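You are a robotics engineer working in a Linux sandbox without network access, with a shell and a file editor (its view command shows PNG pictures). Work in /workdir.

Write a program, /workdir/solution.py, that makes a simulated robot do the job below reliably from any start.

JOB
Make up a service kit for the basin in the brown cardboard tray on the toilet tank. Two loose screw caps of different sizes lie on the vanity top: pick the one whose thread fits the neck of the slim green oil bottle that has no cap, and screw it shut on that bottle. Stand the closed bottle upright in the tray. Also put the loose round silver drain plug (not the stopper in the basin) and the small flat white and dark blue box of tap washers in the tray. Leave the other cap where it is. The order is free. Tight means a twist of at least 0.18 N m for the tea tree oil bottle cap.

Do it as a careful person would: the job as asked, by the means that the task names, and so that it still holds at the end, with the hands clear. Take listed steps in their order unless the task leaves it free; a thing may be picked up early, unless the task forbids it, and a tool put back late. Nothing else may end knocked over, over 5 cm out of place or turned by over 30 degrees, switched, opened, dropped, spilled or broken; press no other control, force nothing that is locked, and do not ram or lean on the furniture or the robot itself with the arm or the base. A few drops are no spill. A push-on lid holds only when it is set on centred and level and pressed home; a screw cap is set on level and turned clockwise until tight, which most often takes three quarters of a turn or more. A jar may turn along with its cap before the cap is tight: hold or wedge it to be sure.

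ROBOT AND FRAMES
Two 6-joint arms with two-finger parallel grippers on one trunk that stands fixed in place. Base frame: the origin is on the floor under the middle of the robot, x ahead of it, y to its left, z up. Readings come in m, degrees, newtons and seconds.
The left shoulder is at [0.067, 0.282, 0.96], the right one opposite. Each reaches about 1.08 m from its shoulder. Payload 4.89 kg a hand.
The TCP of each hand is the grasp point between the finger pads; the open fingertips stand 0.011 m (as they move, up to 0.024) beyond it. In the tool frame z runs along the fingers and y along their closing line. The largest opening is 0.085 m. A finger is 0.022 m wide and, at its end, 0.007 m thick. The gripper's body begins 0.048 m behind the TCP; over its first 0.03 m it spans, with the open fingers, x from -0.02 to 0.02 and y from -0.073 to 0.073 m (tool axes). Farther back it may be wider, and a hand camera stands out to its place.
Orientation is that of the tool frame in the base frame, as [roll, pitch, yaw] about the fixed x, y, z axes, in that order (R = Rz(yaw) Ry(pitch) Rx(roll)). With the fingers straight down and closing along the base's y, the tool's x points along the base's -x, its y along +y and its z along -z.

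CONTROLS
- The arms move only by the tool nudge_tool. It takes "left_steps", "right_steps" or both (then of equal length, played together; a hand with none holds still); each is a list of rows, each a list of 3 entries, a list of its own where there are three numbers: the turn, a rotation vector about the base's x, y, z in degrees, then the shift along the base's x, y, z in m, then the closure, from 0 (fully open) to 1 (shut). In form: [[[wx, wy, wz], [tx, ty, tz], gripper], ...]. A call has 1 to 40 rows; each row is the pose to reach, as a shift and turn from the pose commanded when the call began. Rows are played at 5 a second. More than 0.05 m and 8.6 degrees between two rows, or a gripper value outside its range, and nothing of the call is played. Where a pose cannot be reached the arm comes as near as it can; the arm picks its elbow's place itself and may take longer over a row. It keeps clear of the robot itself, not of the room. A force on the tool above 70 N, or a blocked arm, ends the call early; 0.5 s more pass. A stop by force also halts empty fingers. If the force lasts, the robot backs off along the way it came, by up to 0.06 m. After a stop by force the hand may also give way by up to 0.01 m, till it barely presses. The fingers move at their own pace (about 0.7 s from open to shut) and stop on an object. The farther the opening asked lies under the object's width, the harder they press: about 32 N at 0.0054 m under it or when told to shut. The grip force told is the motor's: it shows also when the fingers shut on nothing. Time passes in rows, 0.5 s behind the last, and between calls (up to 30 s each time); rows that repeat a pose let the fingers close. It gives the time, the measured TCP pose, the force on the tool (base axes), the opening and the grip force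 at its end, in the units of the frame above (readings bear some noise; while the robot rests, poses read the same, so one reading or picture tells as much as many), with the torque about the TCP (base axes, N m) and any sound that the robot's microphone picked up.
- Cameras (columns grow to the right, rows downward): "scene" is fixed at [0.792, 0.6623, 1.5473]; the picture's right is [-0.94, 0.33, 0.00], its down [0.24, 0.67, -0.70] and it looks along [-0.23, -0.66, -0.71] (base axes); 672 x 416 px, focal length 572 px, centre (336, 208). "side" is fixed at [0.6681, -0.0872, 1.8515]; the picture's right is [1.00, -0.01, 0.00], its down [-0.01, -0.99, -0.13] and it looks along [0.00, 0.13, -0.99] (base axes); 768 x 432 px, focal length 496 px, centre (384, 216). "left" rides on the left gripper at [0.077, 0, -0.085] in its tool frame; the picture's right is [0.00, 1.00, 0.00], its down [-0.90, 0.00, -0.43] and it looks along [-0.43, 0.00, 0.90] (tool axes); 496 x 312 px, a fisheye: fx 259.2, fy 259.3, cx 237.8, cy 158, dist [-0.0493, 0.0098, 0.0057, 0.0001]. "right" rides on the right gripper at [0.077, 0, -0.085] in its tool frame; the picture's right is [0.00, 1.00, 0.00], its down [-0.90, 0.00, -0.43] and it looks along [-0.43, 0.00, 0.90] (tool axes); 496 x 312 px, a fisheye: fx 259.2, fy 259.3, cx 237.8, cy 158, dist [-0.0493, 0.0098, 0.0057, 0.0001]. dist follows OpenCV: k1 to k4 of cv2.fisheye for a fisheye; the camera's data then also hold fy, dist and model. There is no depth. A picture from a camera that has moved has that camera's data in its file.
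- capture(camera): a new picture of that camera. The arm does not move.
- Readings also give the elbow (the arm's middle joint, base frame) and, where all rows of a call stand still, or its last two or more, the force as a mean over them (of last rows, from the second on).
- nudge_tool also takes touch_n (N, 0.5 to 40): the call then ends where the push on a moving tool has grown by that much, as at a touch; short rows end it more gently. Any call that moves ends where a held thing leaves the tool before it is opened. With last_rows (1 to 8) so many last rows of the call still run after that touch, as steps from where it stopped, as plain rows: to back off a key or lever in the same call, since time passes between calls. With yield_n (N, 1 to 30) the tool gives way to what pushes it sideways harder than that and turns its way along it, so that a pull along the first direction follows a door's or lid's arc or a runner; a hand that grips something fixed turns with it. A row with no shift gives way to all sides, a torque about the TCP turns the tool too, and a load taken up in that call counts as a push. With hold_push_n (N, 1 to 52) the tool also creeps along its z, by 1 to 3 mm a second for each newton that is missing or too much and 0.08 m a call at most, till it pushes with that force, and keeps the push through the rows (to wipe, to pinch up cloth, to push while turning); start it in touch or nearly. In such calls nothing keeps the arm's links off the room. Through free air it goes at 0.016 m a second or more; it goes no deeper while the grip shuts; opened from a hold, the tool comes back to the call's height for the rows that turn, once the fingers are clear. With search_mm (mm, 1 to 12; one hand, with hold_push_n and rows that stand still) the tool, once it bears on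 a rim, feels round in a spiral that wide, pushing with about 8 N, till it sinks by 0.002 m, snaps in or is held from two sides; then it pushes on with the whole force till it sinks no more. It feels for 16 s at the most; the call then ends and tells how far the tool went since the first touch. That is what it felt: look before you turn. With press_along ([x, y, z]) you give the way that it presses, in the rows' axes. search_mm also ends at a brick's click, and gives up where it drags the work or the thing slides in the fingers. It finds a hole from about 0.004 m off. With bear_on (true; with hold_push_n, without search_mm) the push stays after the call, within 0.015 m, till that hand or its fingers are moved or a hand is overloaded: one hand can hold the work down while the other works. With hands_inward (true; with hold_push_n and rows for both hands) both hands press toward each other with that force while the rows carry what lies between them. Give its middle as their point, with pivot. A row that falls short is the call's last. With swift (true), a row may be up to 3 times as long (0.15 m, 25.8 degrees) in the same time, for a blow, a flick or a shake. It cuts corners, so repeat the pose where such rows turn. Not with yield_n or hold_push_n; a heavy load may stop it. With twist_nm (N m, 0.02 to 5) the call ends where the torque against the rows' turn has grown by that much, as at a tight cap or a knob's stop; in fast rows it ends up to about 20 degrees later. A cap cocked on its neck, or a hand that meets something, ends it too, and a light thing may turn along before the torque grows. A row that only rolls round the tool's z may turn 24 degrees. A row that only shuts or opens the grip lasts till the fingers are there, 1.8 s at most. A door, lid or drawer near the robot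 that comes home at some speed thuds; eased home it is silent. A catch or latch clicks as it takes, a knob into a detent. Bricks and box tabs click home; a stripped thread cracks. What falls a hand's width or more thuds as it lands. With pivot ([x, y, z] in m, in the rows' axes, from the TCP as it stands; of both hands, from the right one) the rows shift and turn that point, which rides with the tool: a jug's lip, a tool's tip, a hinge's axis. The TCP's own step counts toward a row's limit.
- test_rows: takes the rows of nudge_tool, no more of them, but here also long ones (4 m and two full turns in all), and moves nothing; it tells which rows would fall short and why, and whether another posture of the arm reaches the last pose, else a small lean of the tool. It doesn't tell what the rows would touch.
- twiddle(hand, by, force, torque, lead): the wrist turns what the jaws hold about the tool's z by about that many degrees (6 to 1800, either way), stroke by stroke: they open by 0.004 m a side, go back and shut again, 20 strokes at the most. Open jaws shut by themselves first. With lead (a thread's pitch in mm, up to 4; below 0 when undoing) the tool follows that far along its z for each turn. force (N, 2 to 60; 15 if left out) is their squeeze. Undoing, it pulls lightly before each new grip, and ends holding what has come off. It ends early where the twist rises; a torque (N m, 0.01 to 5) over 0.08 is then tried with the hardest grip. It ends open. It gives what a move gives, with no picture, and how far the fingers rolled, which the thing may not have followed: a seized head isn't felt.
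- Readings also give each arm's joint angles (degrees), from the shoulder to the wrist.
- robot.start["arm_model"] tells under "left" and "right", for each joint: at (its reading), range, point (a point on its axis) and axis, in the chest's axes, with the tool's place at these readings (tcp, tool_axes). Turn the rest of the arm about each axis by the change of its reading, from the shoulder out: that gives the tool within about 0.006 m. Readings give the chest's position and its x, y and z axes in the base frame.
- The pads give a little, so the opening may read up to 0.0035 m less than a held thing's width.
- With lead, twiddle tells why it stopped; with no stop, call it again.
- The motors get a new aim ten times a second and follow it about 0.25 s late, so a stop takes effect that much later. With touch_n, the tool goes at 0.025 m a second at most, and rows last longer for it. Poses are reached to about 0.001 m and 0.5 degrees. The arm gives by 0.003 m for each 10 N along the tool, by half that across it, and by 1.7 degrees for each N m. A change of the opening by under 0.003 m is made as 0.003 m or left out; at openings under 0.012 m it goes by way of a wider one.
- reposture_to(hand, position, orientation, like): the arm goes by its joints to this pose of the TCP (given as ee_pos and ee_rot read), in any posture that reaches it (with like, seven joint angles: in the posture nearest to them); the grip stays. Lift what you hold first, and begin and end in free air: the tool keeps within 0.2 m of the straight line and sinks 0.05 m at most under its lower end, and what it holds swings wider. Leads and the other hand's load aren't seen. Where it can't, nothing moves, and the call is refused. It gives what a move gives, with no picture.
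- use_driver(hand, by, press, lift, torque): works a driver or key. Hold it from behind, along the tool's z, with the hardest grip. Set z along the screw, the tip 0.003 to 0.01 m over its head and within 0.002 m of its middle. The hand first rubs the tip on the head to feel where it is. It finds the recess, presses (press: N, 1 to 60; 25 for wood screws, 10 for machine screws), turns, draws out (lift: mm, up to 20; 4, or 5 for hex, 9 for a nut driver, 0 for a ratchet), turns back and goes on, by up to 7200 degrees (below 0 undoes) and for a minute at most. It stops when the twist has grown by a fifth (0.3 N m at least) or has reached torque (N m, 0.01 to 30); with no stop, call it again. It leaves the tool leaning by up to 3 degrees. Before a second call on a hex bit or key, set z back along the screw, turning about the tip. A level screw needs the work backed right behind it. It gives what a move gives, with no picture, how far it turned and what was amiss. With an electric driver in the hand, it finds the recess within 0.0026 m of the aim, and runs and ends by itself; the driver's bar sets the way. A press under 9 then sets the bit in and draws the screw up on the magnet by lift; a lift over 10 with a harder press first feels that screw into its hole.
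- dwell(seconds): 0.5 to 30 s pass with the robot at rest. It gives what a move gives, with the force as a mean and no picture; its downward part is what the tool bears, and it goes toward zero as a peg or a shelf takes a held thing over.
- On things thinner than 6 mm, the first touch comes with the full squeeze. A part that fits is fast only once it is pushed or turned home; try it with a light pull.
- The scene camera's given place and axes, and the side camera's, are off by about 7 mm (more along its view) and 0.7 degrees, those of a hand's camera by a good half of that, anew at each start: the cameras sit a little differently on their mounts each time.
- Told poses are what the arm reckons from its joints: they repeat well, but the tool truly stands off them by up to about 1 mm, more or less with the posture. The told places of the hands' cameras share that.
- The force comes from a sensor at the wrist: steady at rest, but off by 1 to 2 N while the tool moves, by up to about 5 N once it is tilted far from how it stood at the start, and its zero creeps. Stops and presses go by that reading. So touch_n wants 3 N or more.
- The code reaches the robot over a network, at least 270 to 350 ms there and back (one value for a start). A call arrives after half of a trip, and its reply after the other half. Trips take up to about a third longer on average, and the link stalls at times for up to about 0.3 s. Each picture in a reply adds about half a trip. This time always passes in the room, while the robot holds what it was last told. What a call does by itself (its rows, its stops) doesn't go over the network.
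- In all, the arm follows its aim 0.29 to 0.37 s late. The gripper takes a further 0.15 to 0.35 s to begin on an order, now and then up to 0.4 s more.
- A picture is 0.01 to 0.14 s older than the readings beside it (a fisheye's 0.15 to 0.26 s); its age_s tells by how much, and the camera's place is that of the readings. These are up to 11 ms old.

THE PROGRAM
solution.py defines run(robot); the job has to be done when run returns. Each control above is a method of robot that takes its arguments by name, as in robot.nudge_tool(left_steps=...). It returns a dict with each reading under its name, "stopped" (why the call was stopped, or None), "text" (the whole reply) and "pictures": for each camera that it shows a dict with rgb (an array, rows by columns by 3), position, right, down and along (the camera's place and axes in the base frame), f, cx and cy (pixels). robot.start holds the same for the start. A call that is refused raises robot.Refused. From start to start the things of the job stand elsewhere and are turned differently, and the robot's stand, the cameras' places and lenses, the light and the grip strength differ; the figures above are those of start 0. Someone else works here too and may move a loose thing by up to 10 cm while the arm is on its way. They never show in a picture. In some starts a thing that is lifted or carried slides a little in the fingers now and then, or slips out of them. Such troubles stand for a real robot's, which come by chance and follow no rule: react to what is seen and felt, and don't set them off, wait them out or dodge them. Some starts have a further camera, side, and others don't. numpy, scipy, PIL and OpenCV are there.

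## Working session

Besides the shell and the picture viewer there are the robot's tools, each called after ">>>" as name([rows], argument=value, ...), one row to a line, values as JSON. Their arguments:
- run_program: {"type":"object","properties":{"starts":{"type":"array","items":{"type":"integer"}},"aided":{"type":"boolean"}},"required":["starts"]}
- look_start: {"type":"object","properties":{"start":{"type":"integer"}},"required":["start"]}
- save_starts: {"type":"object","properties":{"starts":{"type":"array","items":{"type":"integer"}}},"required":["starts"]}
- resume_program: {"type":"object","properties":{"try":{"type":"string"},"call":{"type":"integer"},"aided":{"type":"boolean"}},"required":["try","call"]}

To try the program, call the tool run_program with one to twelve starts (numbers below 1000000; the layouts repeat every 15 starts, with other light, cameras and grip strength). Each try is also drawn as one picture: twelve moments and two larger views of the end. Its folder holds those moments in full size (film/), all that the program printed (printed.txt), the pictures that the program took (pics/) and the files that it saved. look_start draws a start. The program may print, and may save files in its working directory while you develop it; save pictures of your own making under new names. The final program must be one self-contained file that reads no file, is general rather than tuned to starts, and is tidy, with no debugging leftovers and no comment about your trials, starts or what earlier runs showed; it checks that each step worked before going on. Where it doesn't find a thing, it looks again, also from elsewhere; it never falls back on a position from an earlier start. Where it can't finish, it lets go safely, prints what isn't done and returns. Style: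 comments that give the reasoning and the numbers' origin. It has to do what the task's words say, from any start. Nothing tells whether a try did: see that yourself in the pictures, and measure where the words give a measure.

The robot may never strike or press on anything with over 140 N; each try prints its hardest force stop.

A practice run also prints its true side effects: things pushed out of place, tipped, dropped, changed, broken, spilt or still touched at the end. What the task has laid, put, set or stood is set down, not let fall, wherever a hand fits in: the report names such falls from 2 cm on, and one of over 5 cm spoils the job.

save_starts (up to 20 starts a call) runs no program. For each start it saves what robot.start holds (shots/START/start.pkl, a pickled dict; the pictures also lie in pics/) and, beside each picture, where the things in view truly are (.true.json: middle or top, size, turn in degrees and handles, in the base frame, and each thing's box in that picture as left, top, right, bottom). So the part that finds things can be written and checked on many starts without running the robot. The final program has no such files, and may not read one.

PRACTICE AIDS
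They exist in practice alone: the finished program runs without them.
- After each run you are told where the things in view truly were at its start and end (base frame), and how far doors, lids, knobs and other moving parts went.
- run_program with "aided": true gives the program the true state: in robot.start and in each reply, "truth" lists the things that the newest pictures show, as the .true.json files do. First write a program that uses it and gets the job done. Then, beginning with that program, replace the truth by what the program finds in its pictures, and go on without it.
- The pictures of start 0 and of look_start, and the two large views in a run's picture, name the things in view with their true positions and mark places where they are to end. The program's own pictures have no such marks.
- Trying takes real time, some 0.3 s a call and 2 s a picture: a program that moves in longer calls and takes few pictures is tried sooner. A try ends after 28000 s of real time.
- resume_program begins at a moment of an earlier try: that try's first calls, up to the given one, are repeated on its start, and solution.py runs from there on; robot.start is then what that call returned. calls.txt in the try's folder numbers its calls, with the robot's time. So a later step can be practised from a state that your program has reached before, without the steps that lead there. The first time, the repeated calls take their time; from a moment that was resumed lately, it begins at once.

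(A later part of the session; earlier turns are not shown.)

```bash
cd /workdir && sed -n 1,420p solution.py
```

```text
"""Make up the service kit: drain plug, washer box and the capped oil bottle go into the tray.

The right hand puts the plug and the box in the tray. The left hand stands the bottle on the
vanity and holds it while the right hand screws the small cap on and then carries it over.
Everything is found with the two hand cameras, by fitting the things' outlines to edges in the
pictures. Every pick and every set-down is checked, and begun again from a fresh look if it failed.

Lengths are in m, angles in degrees, places in the base frame unless said otherwise.
"""

import itertools
from dataclasses import dataclass, field, replace

import cv2
import numpy as np
from scipy import ndimage
from scipy.spatial import KDTree
from scipy.spatial.transform import Rotation

# Heights of the furniture and sizes of the things, as measured on them.
TOP = 0.780                 # vanity top
TRAY_FLOOR = 0.723
TRAY_RIM = 0.755
TRAY_HALF = np.array([0.080, 0.150])
BASIN_RIM = 0.013           # above the top
BASKET_FOOT = 0.434         # from the vanity's front edge
BOX_HALF = np.array([0.0325, 0.045])
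BOX_HEIGHT = 0.025
PLUG_RADIUS = 0.034
PLUG_HEIGHT = 0.027
BOTTLE_RADIUS = 0.0137
BOTTLE_LENGTH = 0.145
CLOSED_LENGTH = 0.150       # with the cap tight
CAP_RADIUS = 0.0098
CAP_HEIGHT = 0.020
CAP_SEAT = 0.012            # how far the cap slips over the neck before the thread takes
FULL_OPENING = 0.085

SIZES = {                   # half length, half width and height, standing upright
    'bottle': (BOTTLE_RADIUS, BOTTLE_RADIUS, BOTTLE_LENGTH),
    'closed bottle': (BOTTLE_RADIUS, BOTTLE_RADIUS, CLOSED_LENGTH),
    'box': (*BOX_HALF, BOX_HEIGHT),
    'plug': (PLUG_RADIUS, PLUG_RADIUS, PLUG_HEIGHT),
    'wide cap': (0.0175, 0.0175, CAP_HEIGHT),
    'cap': (CAP_RADIUS, CAP_RADIUS, CAP_HEIGHT),
}

X, Y, Z = np.eye(3)
DOWN = np.diag([-1.0, 1.0, -1.0])           # fingers down, closing along y, camera towards -x


class Setback(Exception):
    """A step did not work; it may be begun again from a fresh look."""


def turn(axis, degrees):
    return Rotation.from_rotvec(np.radians(degrees) * axis).as_matrix()


def unit(v):
    return v / np.linalg.norm(v, axis=-1, keepdims=True)


def wrap(degrees):
    return (degrees + 180) % 360 - 180


def bearing(v):
    return np.degrees(np.arctan2(v[1], v[0]))


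def rotation_between(start, end):
    return Rotation.from_matrix(end @ start.T).as_rotvec(degrees=True)


def along_edges(corners, spacing):
    """Points along a polyline, at most `spacing` apart."""
    return np.concatenate([np.linspace(a, b, 2 + int(np.linalg.norm(b - a) / spacing))
                           for a, b in zip(corners[:-1], corners[1:])])


@dataclass(frozen=True)
class Thing:
    """What was seen: the kind, the point of the support under its middle, and its turn about z."""
    kind: str
    at: np.ndarray
    yaw: float = 0.0

    @property
    def name(self):
        return self.kind.removeprefix('lying ').removeprefix('upturned ')

    @property
    def upright(self):
        return self.kind == self.name

    def frame(self):
        """The middle of its foot, and its axes with z from foot to top, whichever way up it is."""
        radius, _, height = SIZES[self.name]
        if self.kind.startswith('lying'):
            return self.world((-height / 2, 0, radius)), turn(Z, self.yaw) @ turn(Y, 90)
        if self.kind.startswith('upturned'):
            return self.world((0, 0, height)), turn(Z, self.yaw) @ turn(Y, 180)
        return self.at, turn(Z, self.yaw)

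    def world(self, points):
        return np.asarray(points) @ turn(Z, self.yaw).T + self.at

    def local(self, points):
        return (np.asarray(points) - self.at) @ turn(Z, self.yaw)

    def moved(self, dx, dy, dyaw=0.0):
        return replace(self, at=self.at + [dx, dy, 0], yaw=wrap(self.yaw + dyaw))


# ------------------------------------------------------------------------------------------------
# The hand's shape, in the tool frame
# ------------------------------------------------------------------------------------------------

def fingertip(opening):
    """How far the tips stand beyond the TCP: they swing out from 0.011 to 0.024 as they shut."""
    return np.interp(opening, [0.028, 0.040, 0.065, FULL_OPENING], [0.024, 0.023, 0.018, 0.011])


def prism(x0, x1, section):
    """Points on the sides of a (y, z) section drawn out from x0 to x1."""
    rim = along_edges(np.array(section + section[:1], float), 0.008)
    return np.array([(x, *p) for x in np.linspace(x0, x1, 3) for p in rim])


def finger_parts(opening):
    """Pad, pad carrier, inner and outer link of each finger; the knuckles span 0.073 a side when open."""
    pad, tip, knuckle = opening / 2, fingertip(opening), 0.048 + 0.29 * opening
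    one = [prism(-0.011, 0.011, [(pad, tip), (pad + 0.0075, tip), (pad + 0.0075, tip - 0.041), (pad, tip - 0.041)]),
           prism(-0.011, 0.011, [(pad + 0.004, tip - 0.011), (pad + 0.013, tip - 0.011), (pad + 0.018, tip - 0.045),
                                 (pad + 0.004, tip - 0.045)]),
           prism(-0.019, 0.019, [(pad + 0.001, tip - 0.042), (pad + 0.015, tip - 0.040), (0.020, -0.093),
                                 (0.006, -0.093)]),
           prism(-0.010, 0.010, [(pad + 0.010, tip - 0.045), (knuckle, -0.045), (knuckle, -0.093), (0.030, -0.093)])]
    return one + [part * [1, -1, 1] for part in one]


def slab(x0, x1, half_y, z0, z1):
    return prism(x0, x1, [(-half_y, z0), (half_y, z0), (half_y, z1), (-half_y, z1)])


HAND_BODY = np.concatenate([
    slab(-0.038, 0.038, 0.038, -0.075, -0.160),     # palm
    slab(-0.065, -0.038, 0.020, -0.070, -0.120),    # cable block opposite the camera
    slab(0.057, 0.100, 0.020, -0.075, -0.125),      # camera
    slab(-0.050, 0.050, 0.050, -0.160, -0.260),     # wrist
])


def hand_points(opening):
    return np.concatenate(finger_parts(opening) + [HAND_BODY])


# ------------------------------------------------------------------------------------------------
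# Seeing
# ------------------------------------------------------------------------------------------------

class View:
    """One picture of a fisheye hand camera, with its geometry and its colour channels."""

    def __init__(self, picture, tcp, tool, opening, mount):
        self.tcp, self.tool, self.opening = tcp, tool, opening
        self.eye = np.array(picture['position']) + tool @ mount
        self.axes = np.array([picture['right'], picture['down'], picture['along']])
        self.focal = np.array([picture['f'], picture['fy']])
        self.centre = np.array([picture['cx'], picture['cy']]) - 0.5      # arrays index a pixel's middle
        self.lens = [*picture['dist'][::-1], 1.0]

        # The palest quarter of any view here is white enamel: scale it to 200 to undo cast and exposure.
        rgb = picture['rgb'].astype(np.float32)
        pale = rgb.min(2)
        red, green, blue = np.moveaxis(rgb * 200 / rgb[pale >= np.percentile(pale, 75)].mean(0), 2, 0)
        self.channels = {'dark': -red, 'white': blue, 'green': green - np.maximum(red, blue),
                         'brown': red - blue, 'navy': blue - red}
        # The bottle's glossy label loses its colour at the edges, but stays darker than the top.
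        self.channels['deep green'] = self.channels['green'] - 0.2 * red

        self.hidden = np.zeros(pale.shape, bool)
        self.hide_fingers(tcp, tool, opening)

    def hide_fingers(self, tcp, tool, opening):
        fingers = np.zeros(self.hidden.shape, np.uint8)
        for part in finger_parts(opening):
            seen = self.pixels(tcp + part @ tool.T)
            cv2.fillConvexPoly(fingers, cv2.convexHull(seen.round().astype(np.int32)), 1)
        self.hidden |= ndimage.binary_dilation(fingers, np.ones((3, 3)))

    def channel(self, name):
        """The channel, with NaN where fingers are in the way."""
        return np.where(self.hidden, np.nan, self.channels[name])

    def pixels(self, points):
        q = (points - self.eye) @ self.axes.T
        off_axis = np.maximum(np.hypot(q[..., 0], q[..., 1]), 1e-9)
        angle = np.arctan2(off_axis, q[..., 2])
        radius = angle * np.polyval(self.lens, angle ** 2)
        return self.centre + self.focal * q[..., :2] * (radius / off_axis)[..., None]

    def values(self, name, points):
        return sample(self.channel(name), self.pixels(points))

    def silhouette(self, body):
        """The outline of a convex body as index pairs, clockwise in the picture."""
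        q = (body - self.eye) @ self.axes.T
        flat = 1000 * q[:, :2] / np.maximum(q[:, 2:], 0.01)
        hull = cv2.convexHull(flat.astype(np.float32), returnPoints=False)[:, 0]
        return np.stack([hull, np.roll(hull, -1)], 1)


def sample(image, pixels):
    return ndimage.map_coordinates(image, [pixels[..., 1], pixels[..., 0]], order=1, cval=np.nan)


def lathe(*profile):
    """Vertices of a body of revolution about z, from (height, radius) pairs."""
    angles = np.linspace(0, 2 * np.pi, 32, endpoint=False)
    return np.array([(r * np.cos(a), r * np.sin(a), z) for z, r in profile for a in angles])


def ring(z, radius):
    points = lathe((z, radius))
    return np.concatenate([points, points[:1]])


def rectangle(x0, x1, y0, y1, z):
    return np.array([(x0, y0, z), (x1, y0, z), (x1, y1, z), (x0, y1, z), (x0, y0, z)], float)


def laid(body, length, radius):
    """The body on its side, with its upper end towards +x."""
    return (body - length / 2 * Z) @ turn(Y, 90).T + radius * Z


@dataclass
class Pattern:
    """How a kind of thing shows: edges across which `channel` rises towards the inside."""
    channel: str
    levels: tuple                               # heights at which the outline is looked for from above
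    bodies: list = field(default_factory=list)  # convex parts, which show by their silhouettes
    lines: list = field(default_factory=list)   # polylines, inside on the left seen from above
    yaws: tuple = (0,)                          # the turns to search
    signed: bool = True                         # chrome and white on white may show either way
    contrast: float = 8.0                       # least step of an edge, with white at 200
    quality: float = 0.6                        # least share of the visible outline that has to be found
    visible: float = 0.5                        # least share of the outline that has to be in view

    def __post_init__(self):
        self.vertices = np.concatenate(self.bodies + self.lines)

    def edges(self, vertices, outline):
        """Index pairs into the vertices, inside on the right as seen."""
        pairs, first = [], 0
        for body in self.bodies:
            pairs.append(first + outline(vertices[first:first + len(body)]))
            first += len(body)
        for line in self.lines:
            pairs.append(first + np.arange(len(line) - 1)[:, None] + [1, 0])
            first += len(line)
        return np.concatenate(pairs)

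    def from_above(self):
        """Points of the outline every 4 mm, and the direction in which the inside lies at each."""
        def outline(body):
            hull = cv2.convexHull((1000 * body[:, :2]).astype(np.float32), clockwise=True, returnPoints=False)[:, 0]
            return np.stack([hull, np.roll(hull, -1)], 1)
        start, end = self.vertices[self.edges(self.vertices, outline).T]
        which, share = spread_along(np.linalg.norm(end - start, axis=1), 0.004)
        way = (end - start)[which]
        return start[which] + share * way, np.arctan2(way[:, 1], way[:, 0]) - np.pi / 2


def spread_along(lengths, spacing):
    """Even stations over a chain of edges: on which edge each lies, and how far along it."""
    ends = np.cumsum(lengths)
    stations = np.arange(spacing / 2, ends[-1], spacing)
    which = np.searchsorted(ends, stations)
    return which, (1 - (ends[which] - stations) / lengths[which])[:, None]


BODY = lathe((0, 0.012), (0.005, BOTTLE_RADIUS), (0.105, BOTTLE_RADIUS), (0.116, 0.0126), (0.128, 0.0096))
NECK = lathe((0.129, 0.0068), (BOTTLE_LENGTH, 0.0068))
CAP = lathe((0.0004, 0.0099), (0.018, 0.0094), (0.0195, 0.0084))
CAP_ON = CAP + (CLOSED_LENGTH - CAP_HEIGHT) * Z
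ALL_ROUND = tuple(range(-180, 180, 5))
PATTERNS = {
    # The vanity's frame has its origin at the front right corner; the basket's foot ends the white top.
    'vanity': Pattern('white', (0,), yaws=tuple(range(-10, 11)), contrast=20,
                      lines=[np.array([(0, 0.30, 0), (0, 0, 0), (0.42, 0, 0)]),
                             np.array([(BASKET_FOOT, 0.01, 0), (BASKET_FOOT, 0.15, 0)])]),
    'tray': Pattern('brown', (TRAY_RIM - TRAY_FLOOR,), yaws=tuple(range(-45, 46, 3)), quality=0.5, visible=0.3,
                    bodies=[np.concatenate([rectangle(-TRAY_HALF[0], TRAY_HALF[0], -TRAY_HALF[1], TRAY_HALF[1], z)[:4]
                                            for z in (-0.003, TRAY_RIM - TRAY_FLOOR)])]),
    # The plug's rim, and the crease where its dome begins.
    'plug': Pattern('dark', (0.006,), lines=[ring(0.005, PLUG_RADIUS), ring(0.0085, 0.027)], signed=False,
                    contrast=6, quality=0.5),
    # The dark blue stripe along one side of the lid, and the thin line along the other.
    'box': Pattern('dark', (BOX_HEIGHT,), yaws=ALL_ROUND, contrast=12, quality=0.5,
                   lines=[rectangle(-BOX_HALF[0], -0.020, -BOX_HALF[1], BOX_HALF[1], BOX_HEIGHT),
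                          np.array([(0.031, BOX_HALF[1], BOX_HEIGHT), (0.031, -BOX_HALF[1], BOX_HEIGHT)])]),
    # The mouthwash cap is 0.035 wide: far too wide for the 0.0136 neck, which the green one just covers.
    'wide cap': Pattern('white', (CAP_HEIGHT,), lines=[ring(CAP_HEIGHT, 0.016)], contrast=4),
    'cap': Pattern('dark', (CAP_RADIUS,), bodies=[CAP], contrast=15, quality=0.55),
    'upturned cap': Pattern('dark', (CAP_RADIUS,), bodies=[CAP_HEIGHT * Z - CAP], contrast=15, quality=0.55),
    'lying cap': Pattern('dark', (CAP_RADIUS,), bodies=[laid(CAP, CAP_HEIGHT, CAP_RADIUS)], contrast=15,
                         quality=0.55, yaws=ALL_ROUND[::6]),
    'lying bottle': Pattern('deep green', (BOTTLE_RADIUS,), yaws=ALL_ROUND, contrast=5, quality=0.45,
                            bodies=[laid(part, BOTTLE_LENGTH, BOTTLE_RADIUS) for part in (BODY, NECK)]),
    'lying closed bottle': Pattern('deep green', (BOTTLE_RADIUS,), yaws=ALL_ROUND, contrast=5, quality=0.45,
                                   bodies=[laid(part, BOTTLE_LENGTH, BOTTLE_RADIUS) for part in (BODY, CAP_ON)]),
    'bottle': Pattern('deep green', (0.01, 0.06, 0.11), bodies=[BODY, NECK], contrast=5, quality=0.45),
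    'closed bottle': Pattern('deep green', (0.01, 0.06, 0.11), bodies=[BODY, CAP_ON], contrast=5, quality=0.45),
}


def fit_edges(view, image, pattern, place, spread, reaches=(6, 4, 2, 2)):
    """Pull a pattern onto the edges in the image.

    `place` turns a vector of corrections into the pattern's vertices; `spread` is how large each
    correction is likely to be. Each round looks `reach` pixels to both sides of the outline.
    Returns the corrections, the share of the visible outline that lies on an edge, and the share
    of the outline that is visible.
    """
    spread = np.array(spread, float)
    x = np.zeros(len(spread))
    for reach in reaches:
        vertices = place(x)
        pairs = pattern.edges(vertices, view.silhouette)
        start, end = view.pixels(vertices)[pairs.T]
        lengths = np.linalg.norm(end - start, axis=1) + 1e-9
        which, share = spread_along(lengths, min(max(1.5, lengths.sum() / 300), lengths.sum()))

        def stations(x, share=share):
            a, b = place(x)[pairs[which].T]
            return view.pixels(a + share * (b - a))

        here = stations(x)
        along = unit(stations(x, share + 0.01) - here + 1e-12)
        inward = along[:, ::-1] * [-1, 1]
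        offsets = np.arange(-reach, reach + 0.1, 0.25)
        across = here[:, None] + offsets[:, None] * inward[:, None]
        rise = sum(side * sample(image, across + (0.75 * side * inward + k * along)[:, None])
                   for side in (1, -1) for k in (-1, 0, 1)) / 3
        visible = np.isfinite(rise[:, np.abs(offsets) <= 1]).all(1)
        rise = np.nan_to_num(rise if pattern.signed else np.abs(rise))
        strongest = np.argmax(rise * (1 - 0.3 * (offsets / reach) ** 2), 1)
        peak = rise[np.arange(len(here)), strongest]
        crest = np.maximum(rise - 0.6 * peak[:, None], 0) * (np.abs(offsets - offsets[strongest, None]) < 1.1)
        miss = (crest * offsets).sum(1) / (crest.sum(1) + 1e-9)
        edge = here + miss[:, None] * inward
        slant = np.nan_to_num(sample(image, edge + 0.75 * along) - sample(image, edge - 0.75 * along))
        found = visible & (peak > np.maximum(pattern.contrast, 1.5 * np.abs(slant)))

        slopes = np.stack([((stations(x + 0.01 * d) - here) * inward).sum(1) / 0.01 for d in np.diag(spread)], 1)
        step = np.zeros(len(x))
        for power in (1, 1, 2, 2, 2):           # stray edges are weighted down harder each time
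            weighted = slopes.T * found / (1 + ((miss - slopes @ step) / (0.3 * reach)) ** 2) ** power
            step = np.linalg.solve(weighted @ slopes + np.eye(len(x)), weighted @ miss - x / spread)
        x = x + step * spread
    on_edge = found & (np.abs(miss - slopes @ step) < 1.2)
    return x, on_edge.sum() / max(visible.sum(), 1), visible.mean()


def refine(view, thing, reaches=(6, 4, 2, 2)):
    """The thing where its outline fits best on its support, with the fit's two shares."""
    pattern = PATTERNS[thing.kind]
    x, quality, visible = fit_edges(view, view.channel(pattern.channel), pattern,
                                    lambda x: thing.moved(*x).world(pattern.vertices), [0.005, 0.005, 4], reaches)
    return thing.moved(*x), quality, visible


def candidates(view, kind, around, radius):
    """The places near `around` where the edges of a top-down map run most like the pattern's, best first."""
    pattern, cell = PATTERNS[kind], 0.002
    points, inside = pattern.from_above()
    margin = 2 + int(np.linalg.norm(points[:, :2], axis=1).max() / cell)
    half = int(radius / cell)
    steps = cell * np.arange(-half - margin, half + margin + 1)
    grid = np.stack(np.meshgrid(steps, steps, pattern.levels, indexing='ij'), -1) + around
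    dx, dy = (ndimage.gaussian_filter(np.nan_to_num(d), (1, 1, 0))
              for d in np.gradient(view.values(pattern.channel, grid), axis=(0, 1)))
    # An edge counts by its direction, and by its strength only up to a limit, so that print cannot outvote
    # an outline. Doubling the angles makes dark-to-light and light-to-dark the same.
    fold = 1 if pattern.signed else 2
    strength = np.hypot(dx, dy)
    edges = strength / (strength + pattern.contrast) * np.exp(1j * fold * np.arctan2(dy, dx))
    edges = edges.mean(2).astype(np.complex64)
    size = 2 * half + 1
    best, best_yaw = np.full((size, size), -1.0), np.zeros((size, size))
    for yaw in pattern.yaws:
        cells = margin + np.round(points @ turn(Z, yaw).T / cell).astype(int)
        phases = np.exp(-1j * fold * (inside + np.radians(yaw))).astype(np.complex64)
        score = sum(edges[i:i + size, j:j + size] * phase for (i, j, _), phase in zip(cells, phases)).real / len(cells)
        best_yaw[score > best] = yaw
        best = np.maximum(best, score)
    peaks = np.argwhere((best == ndimage.maximum_filter(best, 7)) & (best > 0.08))
    return [(Thing(kind, around + [(i - half) * cell, (j - half) * cell, 0], best_yaw[i, j]), best[i, j])
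            for i, j in sorted(peaks, key=lambda p: -best[tuple(p)])]


def patch(view, thing, name, x0, x1, y0, y1, z):
    """The visible values of a channel on a rectangle that lies on the thing."""
    grid = np.stack(np.meshgrid(np.linspace(x0, x1, 9), np.linspace(y0, y1, 25), [z]), -1).reshape(-1, 3)
    values = view.values(name, thing.world(grid))
    return values[np.isfinite(values)] if np.isfinite(values).any() else np.zeros(1)


def looks_right(view, thing):
    """What lies inside the outline tells the thing from look-alikes."""
    if thing.kind == 'box':
        # Across the lid: the blue stripe, a blank strip, then black lettering on the same white.
        stripe, blank, letters = (-patch(view, thing, 'dark', x0, x1, -0.033, 0.033, BOX_HEIGHT)
                                  for x0, x1 in [(-0.030, -0.022), (-0.014, -0.008), (0.004, 0.014)])
        white = np.percentile(blank, 20)
        return (np.median(patch(view, thing, 'navy', -0.030, -0.022, -0.04, 0.04, BOX_HEIGHT)) > 10
                and np.median(stripe) < 0.6 * white and np.percentile(letters, 15) < 0.85 * white
```

View /workdir/runs/038_start216/film.png

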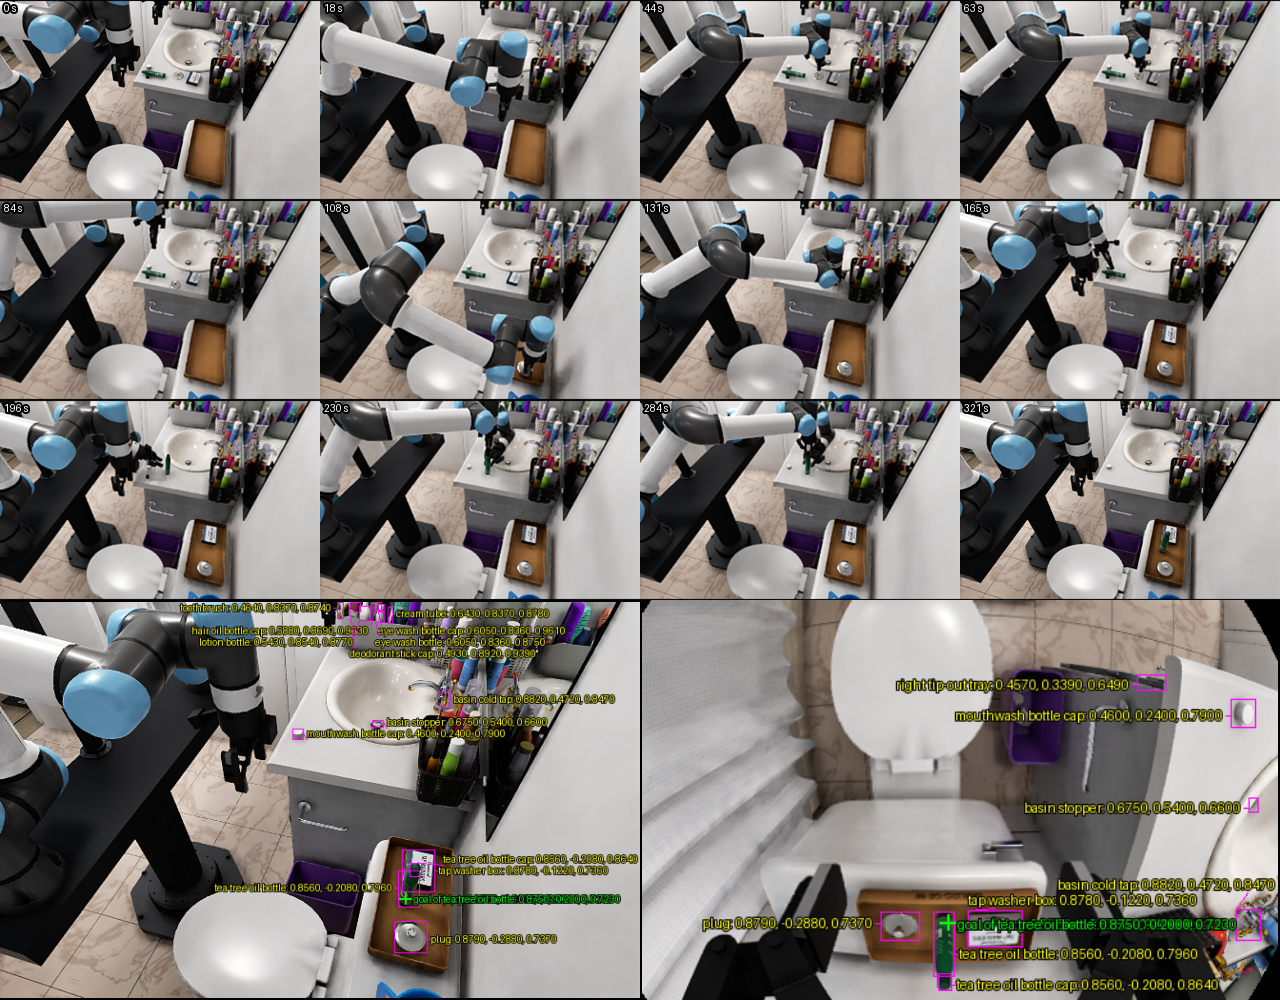

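```bash
cd /workdir && sed -n 420,900p solution.py
```

```text
                and np.median(stripe) < 0.6 * white and np.percentile(letters, 15) < 0.85 * white
                and np.percentile(letters, 90) > 0.65 * white)
    if thing.kind == 'plug':
        # Chrome has no colour of its own, and the knob mirrors both light and dark.
        colour = [np.median(np.abs(patch(view, thing, name, -0.02, 0.02, -0.02, 0.02, 0.01)))
                  for name in ('brown', 'green')]
        return max(colour) < 30 and np.ptp(patch(view, thing, 'dark', -0.008, 0.008, -0.008, 0.008, 0.02)) > 40
    if thing.kind == 'wide cap':
        top = patch(view, thing, 'white', -0.009, 0.009, -0.009, 0.009, CAP_HEIGHT)
        return top.min() > 150 and top.std() < 8
    if thing.name == 'cap':
        # Dark green, but for a highlight and the hole.
        foot, axes = thing.frame()
        wall = foot + lathe(*[(z, 0.0088) for z in (0.002, 0.010, 0.018)]) @ axes.T
        green, dark = (np.nanpercentile(view.values(name, wall), 75) for name in ('green', 'dark'))
        return green > 3 and dark > -70
    if thing.name.endswith('bottle'):
        # Green all along its axis, but for the white lettering.
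        foot, axes = thing.frame()
        green = view.values('green', foot + np.linspace(0.005, 0.135, 27)[:, None] * axes[:, 2])
        return np.sum(green > 3) > 4 * np.sum(green <= 3)
    return True


def fit_starts(guess):
    """The poses from which to fit a rough guess."""
    if guess.kind == 'cap':
        # It is as wide as it is long, so the map from above does not show whether or how it lies.
        return [guess] + [Thing('lying cap', guess.at, yaw) for yaw in PATTERNS['lying cap'].yaws]
    if not PATTERNS[guess.kind].signed:
        # Unsigned edges can catch on their neighbours, so those fits also start from a little aside.
        return [guess.moved(*shift) for shift in [(0, 0), (0.005, 0), (-0.005, 0), (0, 0.005), (0, -0.005)]]
    return [guess]


def spot(view, kinds, around, radius, allowed=lambda thing: True, expected=None):
    """The best sighting of any of the kinds within `radius` of the point on a support, or None."""
    guesses = [(expected, 0.3)] if expected else []
    for kind in kinds:
        guesses += [c for c in candidates(view, kind, around, radius) if allowed(c[0])][:6]
    best, best_score = None, 0.0
    for guess, likeness in guesses:
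        thing, quality, visible = max((refine(view, start) for start in fit_starts(guess)), key=lambda fit: fit[1])
        pattern, score = PATTERNS[thing.kind], quality * (1 + visible) + likeness
        if (quality > pattern.quality and visible > pattern.visible and score > best_score
                and (guess is expected or allowed(thing)) and looks_right(view, thing)):
            best, best_score = thing, score
    return best


def right_way_round(view, cap, known):
    """The cap's ends have much the same outline, but the top shows green (5 and more) and the hole black (0 to 3)."""
    foot, axes = cap.frame()
    facing = unit(view.eye - foot) @ axes[:, 2]
    if abs(facing) > 0.35:
        end = foot + lathe(*[(CAP_HEIGHT * (facing > 0), r) for r in (0.001, 0.003, 0.005)]) @ axes.T
        wrong = (np.nanmedian(view.values('green', end)) < 3.5) == (facing > 0)
    else:
        wrong = known and known.frame()[1][:, 2] @ axes[:, 2] < -0.3
    if wrong and cap.kind == 'lying cap':
        return cap.moved(0, 0, 180)
    return replace(cap, kind='upturned cap' if cap.upright else 'cap') if wrong else cap


def mount_error(view):
    """Where the camera really sits, from how it sees its own finger pads at an opening of 0.04; and the fit's quality.

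    The told place is off by several mm, and the cap fits its neck within 1 mm. The pads' outline
    (measured on the gripper) is fixed to the TCP, so this makes the camera true right at the grip.
    """
    pad, near, tip = view.opening / 2 - 0.00015, 0.0098, 0.0197
    left = np.array([(near, pad + 0.0072, tip - 0.007), (near, pad + 0.0072, tip), (near, pad, tip), (-near, pad, tip),
                     (-near, pad, tip - 0.0365), (-near, pad + 0.003, tip - 0.0365)])
    pads = Pattern('dark', (0,), lines=[left, (left * [1, -1, 1])[::-1]], contrast=15)
    fits = []
    for guess in itertools.product((0, -0.005, 0.005), repeat=3):
        x, quality, _ = fit_edges(view, view.channels['dark'], pads,
                                  lambda x: view.tcp + (pads.vertices - guess - x) @ view.tool.T,
                                  [0.004] * 3, (12, 8, 5, 3, 2, 2))
        fits.append((guess + x, quality))
        if quality > 0.95:
            break
    return max(fits, key=lambda fit: fit[1])


# ------------------------------------------------------------------------------------------------
# Grasps
# ------------------------------------------------------------------------------------------------

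def hand_turn(yaw, pitch=0, roll=0):
    """Fingers down, then leant about their closing line by `pitch`, across it by `roll`, and turned by `yaw`."""
    return turn(Z, yaw) @ turn(X, roll) @ turn(Y, pitch) @ DOWN


def lean_and_yaw(tool):
    """The tool's orientation as a turn about the vertical followed by the least lean (a rotation vector)."""
    lean = Rotation.align_vectors(tool[:, 2], -Z)[0]
    return lean.as_rotvec(degrees=True), bearing(lean.inv().apply(-tool[:, 0]))


def outline(name):
    """Points on the sides of a thing, in its upright frame."""
    half_x, half_y, height = SIZES[name]
    if name == 'box':
        return np.concatenate([along_edges(rectangle(-half_x, half_x, -half_y, half_y, z), 0.008) for z in (0, height)])
    return lathe(*[(z, half_x) for z in np.linspace(0, height, 2 + int(height / 0.015))])[::2]


@dataclass(frozen=True)
class Grasp:
    """How a thing sits in the hand: its upright frame in the tool's frame."""
    kind: str
    foot: np.ndarray
    axes: np.ndarray

    @classmethod
    def of(cls, thing, tcp, tool):
        foot, axes = thing.frame()
        return cls(thing.kind, (foot - tcp) @ tool, tool.T @ axes)

    @property
    def name(self):
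        return Thing(self.kind, Z).name

    def holding(self, foot, axes):
        """The hand's pose that gives the thing this frame."""
        tool = axes @ self.axes.T
        return foot - tool @ self.foot, tool

    def on(self, thing):
        return self.holding(*thing.frame())

    def thing_at(self, kind, at, hand_yaw):
        """The thing at a place, turned so that the hand that holds it has the given yaw."""
        return Thing(kind, at, wrap(hand_yaw - lean_and_yaw(self.on(Thing(kind, at))[1])[1]))

    @property
    def by_body(self):
        """A bottle that is held below its shoulder."""
        return self.name.endswith('bottle') and -self.foot @ self.axes[:, 2] < 0.13

    @property
    def width(self):
        return 2 * BOTTLE_RADIUS if self.by_body else JAWS[self.name][1]

    def slid(self, across, deeper, tilt=0.0):
        """The grasp after the thing has moved between the pads, which leave it three ways to go."""
        pad, swing = 0.012 * Z, turn(Y, tilt)
        return replace(self, foot=pad + swing @ (self.foot - pad) + [across, 0, deeper], axes=swing @ self.axes)

    def to_tool(self, points):
        return self.foot + points @ self.axes.T


# For each thing: the opening that passes round it, the width read on its top, and the opening that grips it.
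# The carton gets the full squeeze from 0.005 under its width, and no more than that.
JAWS = {'plug': (0.040, 0.0205, 0.0), 'box': (0.077, 0.0655, 0.060), 'cap': (0.040, 0.020, 0.0),
        'bottle': (0.046, 0.014, 0.0), 'closed bottle': (0.044, 0.020, 0.0)}
STANDOFF = 0.045            # brings the open fingers clear of the thing
HOLD_HEIGHT = 0.072         # mid-body: clear of the right hand above, and the left one clears the top below
HOLD_PITCH = 80             # nearly level, with the wrist raised over the basin's rim
HOLD_YAWS = (65, 55, 75, 45, 85)    # the left hand comes from over the basin, where the right one never is


def from_above(thing, tool, point, lowest):
    """A grasp whose axis passes through a point of the thing, with the pads reaching down to `lowest`."""
    opening, width, _ = JAWS[thing.name]
    pads = np.concatenate([part for gap in (opening, width) for part in finger_parts(gap)[::4]])
    spare = point[2] + (pads @ tool[2]).min() - lowest
    return Grasp.of(thing, thing.world(point) - tool[:, 2] * spare / tool[2, 2], tool)


def grasps(thing, facing, pitches):
    """The ways to take a thing from above, best first. `facing` is the yaw with the wrist at mid-range."""
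    yaws = [facing + aside for aside in sorted(range(-150, 151, 15), key=abs)]
    if thing.kind == 'box':
        # Only its 0.065 side fits the jaws. Leaning across it keeps the knuckles off the basket; beyond
        # 12 degrees the higher pad would miss the box.
        return [from_above(thing, hand_turn(thing.yaw + yaw, pitch, roll), (0, y, BOX_HEIGHT / 2), 0.002)
                for roll in (0, 6, -6, 11, -11) for y in (0, -0.012, 0.012) for pitch in pitches for yaw in (-90, 90)]
    if thing.kind.startswith('lying'):
        # A positive pitch leans the hand towards the thing's top, so that it is above it once that is stood up.
        stations = [0.0] if thing.name == 'cap' else [0.0, -0.012, 0.012, -0.024, 0.024]
        return [from_above(thing, hand_turn(thing.yaw + yaw, sign * pitch), (x, 0, SIZES[thing.name][0]), 0.002)
                for yaw, sign in [(180, -1), (0, 1)] for pitch in pitches for x in stations]
    # Round things are taken by their top: the plug above its dome, the neck above the shoulder, the cap by most of it.
    height = SIZES[thing.name][2]
    reach = {'plug': 0.014, 'bottle': 0.011}.get(thing.name, 0.016)
    return [from_above(thing, hand_turn(yaw, pitch), (0, 0, height - reach / 2), height - reach)
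            for pitch in pitches for yaw in yaws]


def level_grasps(bottle):
    """Grasps for carrying a lying bottle as it is."""
    return [] if bottle.upright else grasps(bottle, 0, (0, 20, -20))


def straddles(thing):
    """Ways to set the open fingers to both sides of a round thing's upper part, just higher than the basin's rim."""
    lying = thing.kind.startswith('lying')
    middle = (-0.015 if thing.name.endswith('bottle') else 0, 0, SIZES[thing.name][0])      # the centre of mass
    return [from_above(thing, hand_turn(thing.yaw + yaw, pitch), middle, BASIN_RIM + 0.003)
            for pitch in (0, 25, -25) for yaw in range(0, 360, 180 if lying else 45)]


def tipping_grasps(bottle):
    """Grasps for standing a lying bottle up: the hand leans towards the neck, and so ends leaning the other way.

    With much more lean the hand's cable block would touch the neck; with much less, its camera would end on the top.
    The first station is the centre of mass, about which the bottle has no cause to swing.
    """
    return [from_above(bottle, hand_turn(bottle.yaw, pitch), (x, 0, BOTTLE_RADIUS), 0.002)
            for x in (-0.015, -0.024, 0.0) for pitch in (40, 35) if not bottle.upright]


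def side_grasps(bottle):
    """The left hand's holds on the standing bottle, which lies 0.011 beyond the TCP, mid-pad."""
    tools = [hand_turn(yaw, HOLD_PITCH) for yaw in HOLD_YAWS]
    return [Grasp.of(bottle, bottle.at + HOLD_HEIGHT * Z - 0.011 * tool[:, 2], tool)
            for tool in tools if bottle.upright]


def quarter_turned(grasp):
    """The grasp by which to put a cap down a quarter turn nearer to upright: upturned, lying, standing."""
    kind = 'cap' if grasp.axes[2, 2] < 0 else 'lying cap'           # the hand has to end above it
    if grasp.kind != 'lying cap':
        # It is round: count its turn so that it will lie with the hand above it.
        grasp = replace(grasp, axes=grasp.axes @ turn(Z, bearing(grasp.axes[2])))
    if kind == grasp.kind:
        return grasp
    # The hand turns by 75 degrees only, which keeps its camera off the top; the cap tips the rest.
    up_now, up_then = (grasp.axes @ Thing(k, Z).frame()[1][2] for k in (grasp.kind, kind))
    swing = turn(unit(np.cross(up_then, up_now)), 15)
    middle = grasp.to_tool(CAP_HEIGHT / 2 * Z)
    return Grasp(kind, middle + swing @ (grasp.foot - middle), swing @ grasp.axes)


def grasp_seen(view, grasp, guesses, spread):
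    """The grasp that best explains the picture, from guesses (across, deeper, tilt), and the fit's quality."""
    pattern = PATTERNS[grasp.name]
    image, fits = view.channel(pattern.channel), []
    for guess in guesses:
        x, quality, visible = fit_edges(
            view, image, pattern, lambda x: view.tcp + grasp.slid(*(guess + x)).to_tool(pattern.vertices) @ view.tool.T,
            spread, (8, 5, 3, 2, 2))
        fits.append((quality * min(1.0, visible / 0.3), guess + x))
    # A swing shows only faintly from behind, so a larger one has to fit clearly better.
    quality, x = max(fits, key=lambda fit: fit[0] - 0.02 * abs(fit[1][2]))
    return grasp.slid(*x), quality


# ------------------------------------------------------------------------------------------------
# Moving
# ------------------------------------------------------------------------------------------------

class Hand:
    """One arm: its readings, its moves and its camera."""

    def __init__(self, robot, readings, side):
        self.robot, self.readings, self.side = robot, readings, side
        self.base = np.array([0.060, 0.420 if side == 'left' else -0.420, 0.960])       # on the first joint's axis
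        self.opening = FULL_OPENING     # as last told to the fingers
        self.mount = 0 * Z              # the camera's offset from its told place
        self.grasp = None

    def reading(self, name):
        return np.array(self.readings[f'{self.side}_{name}'])

    @property
    def tcp(self):
        return self.reading('ee_pos')

    @property
    def tool(self):
        return Rotation.from_euler('xyz', self.reading('ee_rot'), degrees=True).as_matrix()

    @property
    def width(self):
        return float(self.reading('gripper_width'))

    # The arm's lengths below are those of robot.start['arm_model'].

    def facing(self, place):
        """The way the arm points with its wrist there, 0.133 beside its plane: the yaw at which the roll is zero."""
        way = place - self.base
        return bearing(way) + np.sign(self.base[1]) * np.degrees(np.arcsin(0.133 / np.hypot(*way[:2])))

    def posture(self, tcp, tool):
        """The first joint's angle, the distance that upper arm and forearm have to span, and the last joint's angle."""
        wrist = tcp - 0.242 * tool[:, 2]
        pan = self.facing(wrist)
        plane = turn(Z, pan)
        link = unit(np.cross(tool[:, 2], plane[:, 1]) + 1e-9)
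        out, _, up = (wrist - 0.1 * link - self.base) @ plane
        return pan, np.hypot(out, up), bearing(-link @ tool)

    def may_reach(self, tcp, tool):
        """A quick sieve before asking the robot: the arm spans 0.817, rolls to 175, and meets the trunk near 60."""
        pan, span, roll = self.posture(tcp, tool)
        return span < 0.810 and abs(roll) < 173 and -pan * np.sign(self.base[1]) < 60

    def wrist_angles(self, tcp, tool):
        """The lean and the yaw, the latter counted so that turning between two yaws stays within the wrist's range."""
        (lean, yaw), (pan, _, roll) = lean_and_yaw(tool), self.posture(tcp, tool)
        return lean, pan + roll + wrap(yaw - pan - roll)

    def glide(self, places, tool, step=0.025):
        """Poses from here through the places, turning evenly on the way, as the wrist's range allows."""
        places = np.array([self.tcp, *places])
        way = np.cumsum(np.r_[0, np.linalg.norm(np.diff(places, axis=0), axis=1) + 1e-6])
        (lean, yaw), (end_lean, end_yaw) = self.wrist_angles(self.tcp, self.tool), self.wrist_angles(places[-1], tool)
        count = 1 + int(max(way[-1] / step, (np.linalg.norm(end_lean - lean) + abs(end_yaw - yaw)) / 7))
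        return [(np.array([np.interp(share * way[-1], way, axis) for axis in places.T]),
                 turn(lean + share * (end_lean - lean), 1) @ hand_turn(yaw + share * (end_yaw - yaw)))
                for share in np.arange(1, count + 1) / count]

    def tipping(self, goal):
        """Poses that bring the held, level bottle over the goal and into line with it, and then tip it upright."""
        half = BOTTLE_LENGTH / 2
        start, yaw = self.tcp + self.tool @ self.grasp.to_tool(half * Z), self.wrist_angles(self.tcp, self.tool)[1]
        level, upright = np.r_[goal.at[:2], start[2]], goal.at + (half + 0.012) * Z
        count = 2 + int(max(np.linalg.norm(level - start) / 0.02, abs(goal.yaw - yaw) / 7))
        way = [(start + share * (level - start), turn(Z, yaw + share * (goal.yaw - yaw)) @ turn(Y, 90))
               for share in np.linspace(0, 1, count)[1:]]
        way += [(level + np.cos(np.radians(tilt)) * (upright - level), turn(Z, goal.yaw) @ turn(Y, tilt))
                for tilt in np.linspace(90, 0, 14)[1:]]
        return [self.grasp.holding(middle - half * axes[:, 2], axes) for middle, axes in way]

    def top_grasps(self, thing):
        return grasps(thing, self.facing(thing.at), (0, 18, -18, 28, -28)) if thing.upright else []

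    def rows(self, steps):
        closure = 1 - self.opening / FULL_OPENING
        return {f'{self.side}_steps': [[np.asarray(spin, float).tolist(), np.asarray(shift, float).tolist(), closure]
                                       for spin, shift in steps]}

    def steps_to(self, poses):
        """Turns and shifts from here. Past half a turn the rotation vector has to grow on, not flip over."""
        steps, spin = [], 0 * Z
        for tcp, tool in poses:
            short = rotation_between(self.tool, tool)
            long = short - 360 * unit(short + 1e-9)
            spin = long if np.linalg.norm(long - spin) < np.linalg.norm(short - spin) else short
            steps.append((spin, tcp - self.tcp))
        return steps

    def can_follow(self, poses):
        few = self.steps_to(poses)[::-max(3, 1 + len(poses) // 30)][::-1]
        return 'every row is in reach' in self.robot.test_rows(**self.rows(few))['text']

    def play(self, steps, **options):
        """Run rows of (turn, shift); true if something stopped them. Fingers that have shut further hold nothing."""
        self.readings.update(self.robot.nudge_tool(**self.rows(steps), **options))
        if self.grasp and self.width < self.opening + 0.002:
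            name, self.grasp = self.grasp.name, None
            raise Setback(f'the {name} slipped out')
        return bool(self.readings['stopped'])

    def follow(self, poses):
        """Go through free air, 30 rows at a time."""
        for first in range(0, len(poses), 30):
            part = poses[first:first + 30]
            if self.play(self.steps_to(part)):
                raise Setback(f"the {self.side} hand was stopped: {self.readings['stopped']}")
            tcp, tool = part[-1]
            if np.linalg.norm(self.tcp - tcp) > 0.005 or np.linalg.norm(rotation_between(self.tool, tool)) > 3:
                raise Setback(f'the {self.side} hand fell short')

    def move(self, tcp, tool=None, step=0.015):
        self.follow(self.glide([tcp], self.tool if tool is None else tool, step))

    def feel(self, tcp, force):
        """Go slowly towards a place; true if the push grew by `force` on the way."""
        step = max(0.005, np.linalg.norm(tcp - self.tcp) / 30)
        return self.play(self.steps_to(self.glide([tcp], self.tool, step)), touch_n=force)

    @property
    def roll(self):
        """With the fingers down: how far the wrist is from mid-range, anticlockwise seen from above."""
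        return self.posture(self.tcp, self.tool)[2]

    def roll_to(self, roll, per_row=8, **options):
        """Turn about the vertical through the TCP; true if stopped."""
        angles = np.linspace(0, roll - self.roll, 2 + int(abs(roll - self.roll) / per_row))[1:]
        return self.play([(angle * Z, 0 * Z) for angle in angles], **options)

    def unwind(self, tcp):
        """Go by the joints to a place with the fingers down, in the kind of posture that the arm began in."""
        self.readings.update(self.robot.reposture_to(hand=self.side, position=tcp.tolist(), orientation=[180, 0, 180],
                                                     like=list(self.robot.start[f'{self.side}_joint angles'])))

    def set_jaws(self, opening):
        if opening != self.opening:
            self.opening = opening
            self.play([(0 * Z, 0 * Z)])

    def release(self, opening):
        """Open by a little first, so that the thing settles between the pads, then fully, and back off."""
        self.grasp = None
        if self.width + 0.012 < opening:
            self.set_jaws(self.width + 0.007)
        self.set_jaws(opening)
        self.play(self.steps_to(self.glide([self.tcp - STANDOFF * self.tool[:, 2]], self.tool, 0.015)))

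    def look(self):
        picture = self.robot.capture(camera=self.side)['pictures'][self.side]
        return View(picture, self.tcp, self.tool, self.width, self.mount)


@dataclass(frozen=True)
class Block:
    """Something to keep clear of: a rounded rectangle in a frame, from the floor up to `top`."""
    frame: Thing
    x: tuple
    y: tuple
    top: float
    corner: float = 0.0
    hollow: bool = False

    @classmethod
    def round(cls, thing, radius, top):
        return cls(thing, (-radius, radius), (-radius, radius), top, radius)

    @classmethod
    def of(cls, thing):
        half_x, half_y, height = SIZES[thing.name]
        if thing.kind.startswith('lying'):
            half_x, height = height / 2, 2 * half_y
        elif thing.kind != 'box':
            return cls.round(thing, half_x, thing.at[2] + height)
        return cls(thing, (-half_x, half_x), (-half_y, half_y), thing.at[2] + height)

    def distance(self, points):
        """How far the points are from the block; below zero inside it."""
        low, high = np.transpose([self.x, self.y])
        out = np.abs(self.frame.local(points)[..., :2] - (low + high) / 2) - (high - low) / 2 + self.corner
        beside = np.linalg.norm(np.maximum(out, 0), axis=-1) + np.minimum(out.max(-1), 0) - self.corner
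        if self.hollow:
            beside = np.abs(beside) - 0.003
        above = points[..., 2] - self.top
        return np.hypot(np.maximum(beside, 0), np.maximum(above, 0)) + np.minimum(np.maximum(beside, above), 0)


@dataclass(frozen=True)
class Basin:
    """The basin's raised oval rim, with its middle and half axes as measured from the vanity's corner."""
    vanity: Thing

    def beside(self, points):
        way = self.vanity.local(points)[..., :2] - (0.305, 0.445)
        return np.linalg.norm(way, axis=-1) * (1 - 1 / np.linalg.norm(way / (0.222, 0.270), axis=-1))

    def distance(self, points):
        return np.maximum(self.beside(points), points[..., 2] - TOP - BASIN_RIM)


def clearances(points, poses, obstacles):
    """For each pose of the tool, the least distance of its points from the obstacles."""
    places = np.array([tcp + points @ tool.T for tcp, tool in poses])
    return np.min([obstacle.distance(places).min(1) for obstacle in obstacles], 0)


class OtherHand:
    """The other hand as an obstacle; 0.01 is taken off for the gaps between its points."""

    def __init__(self, tcp, tool, opening):
        self.tree = KDTree(tcp + hand_points(opening) @ tool.T)

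    def distance(self, points):
        return np.minimum(self.tree.query(points, distance_upper_bound=0.04)[0], 0.04) - 0.01


# ------------------------------------------------------------------------------------------------
# The job
# ------------------------------------------------------------------------------------------------

LIFT = 0.030                # clears all that lies about; things are carried low so that a fall does no harm
MARGIN = 0.002              # the least room for the hand at a pick or a set-down, which go by touch
TRIES = 15                  # for each step: things can slip several times running
REST = {'left': np.array([0.50, 0.47, 1.05]), 'right': np.array([0.52, -0.20, 1.05])}
MIDDLE = (0.20, 0.09)       # of the free strip of the vanity, between its edge and the basin
```

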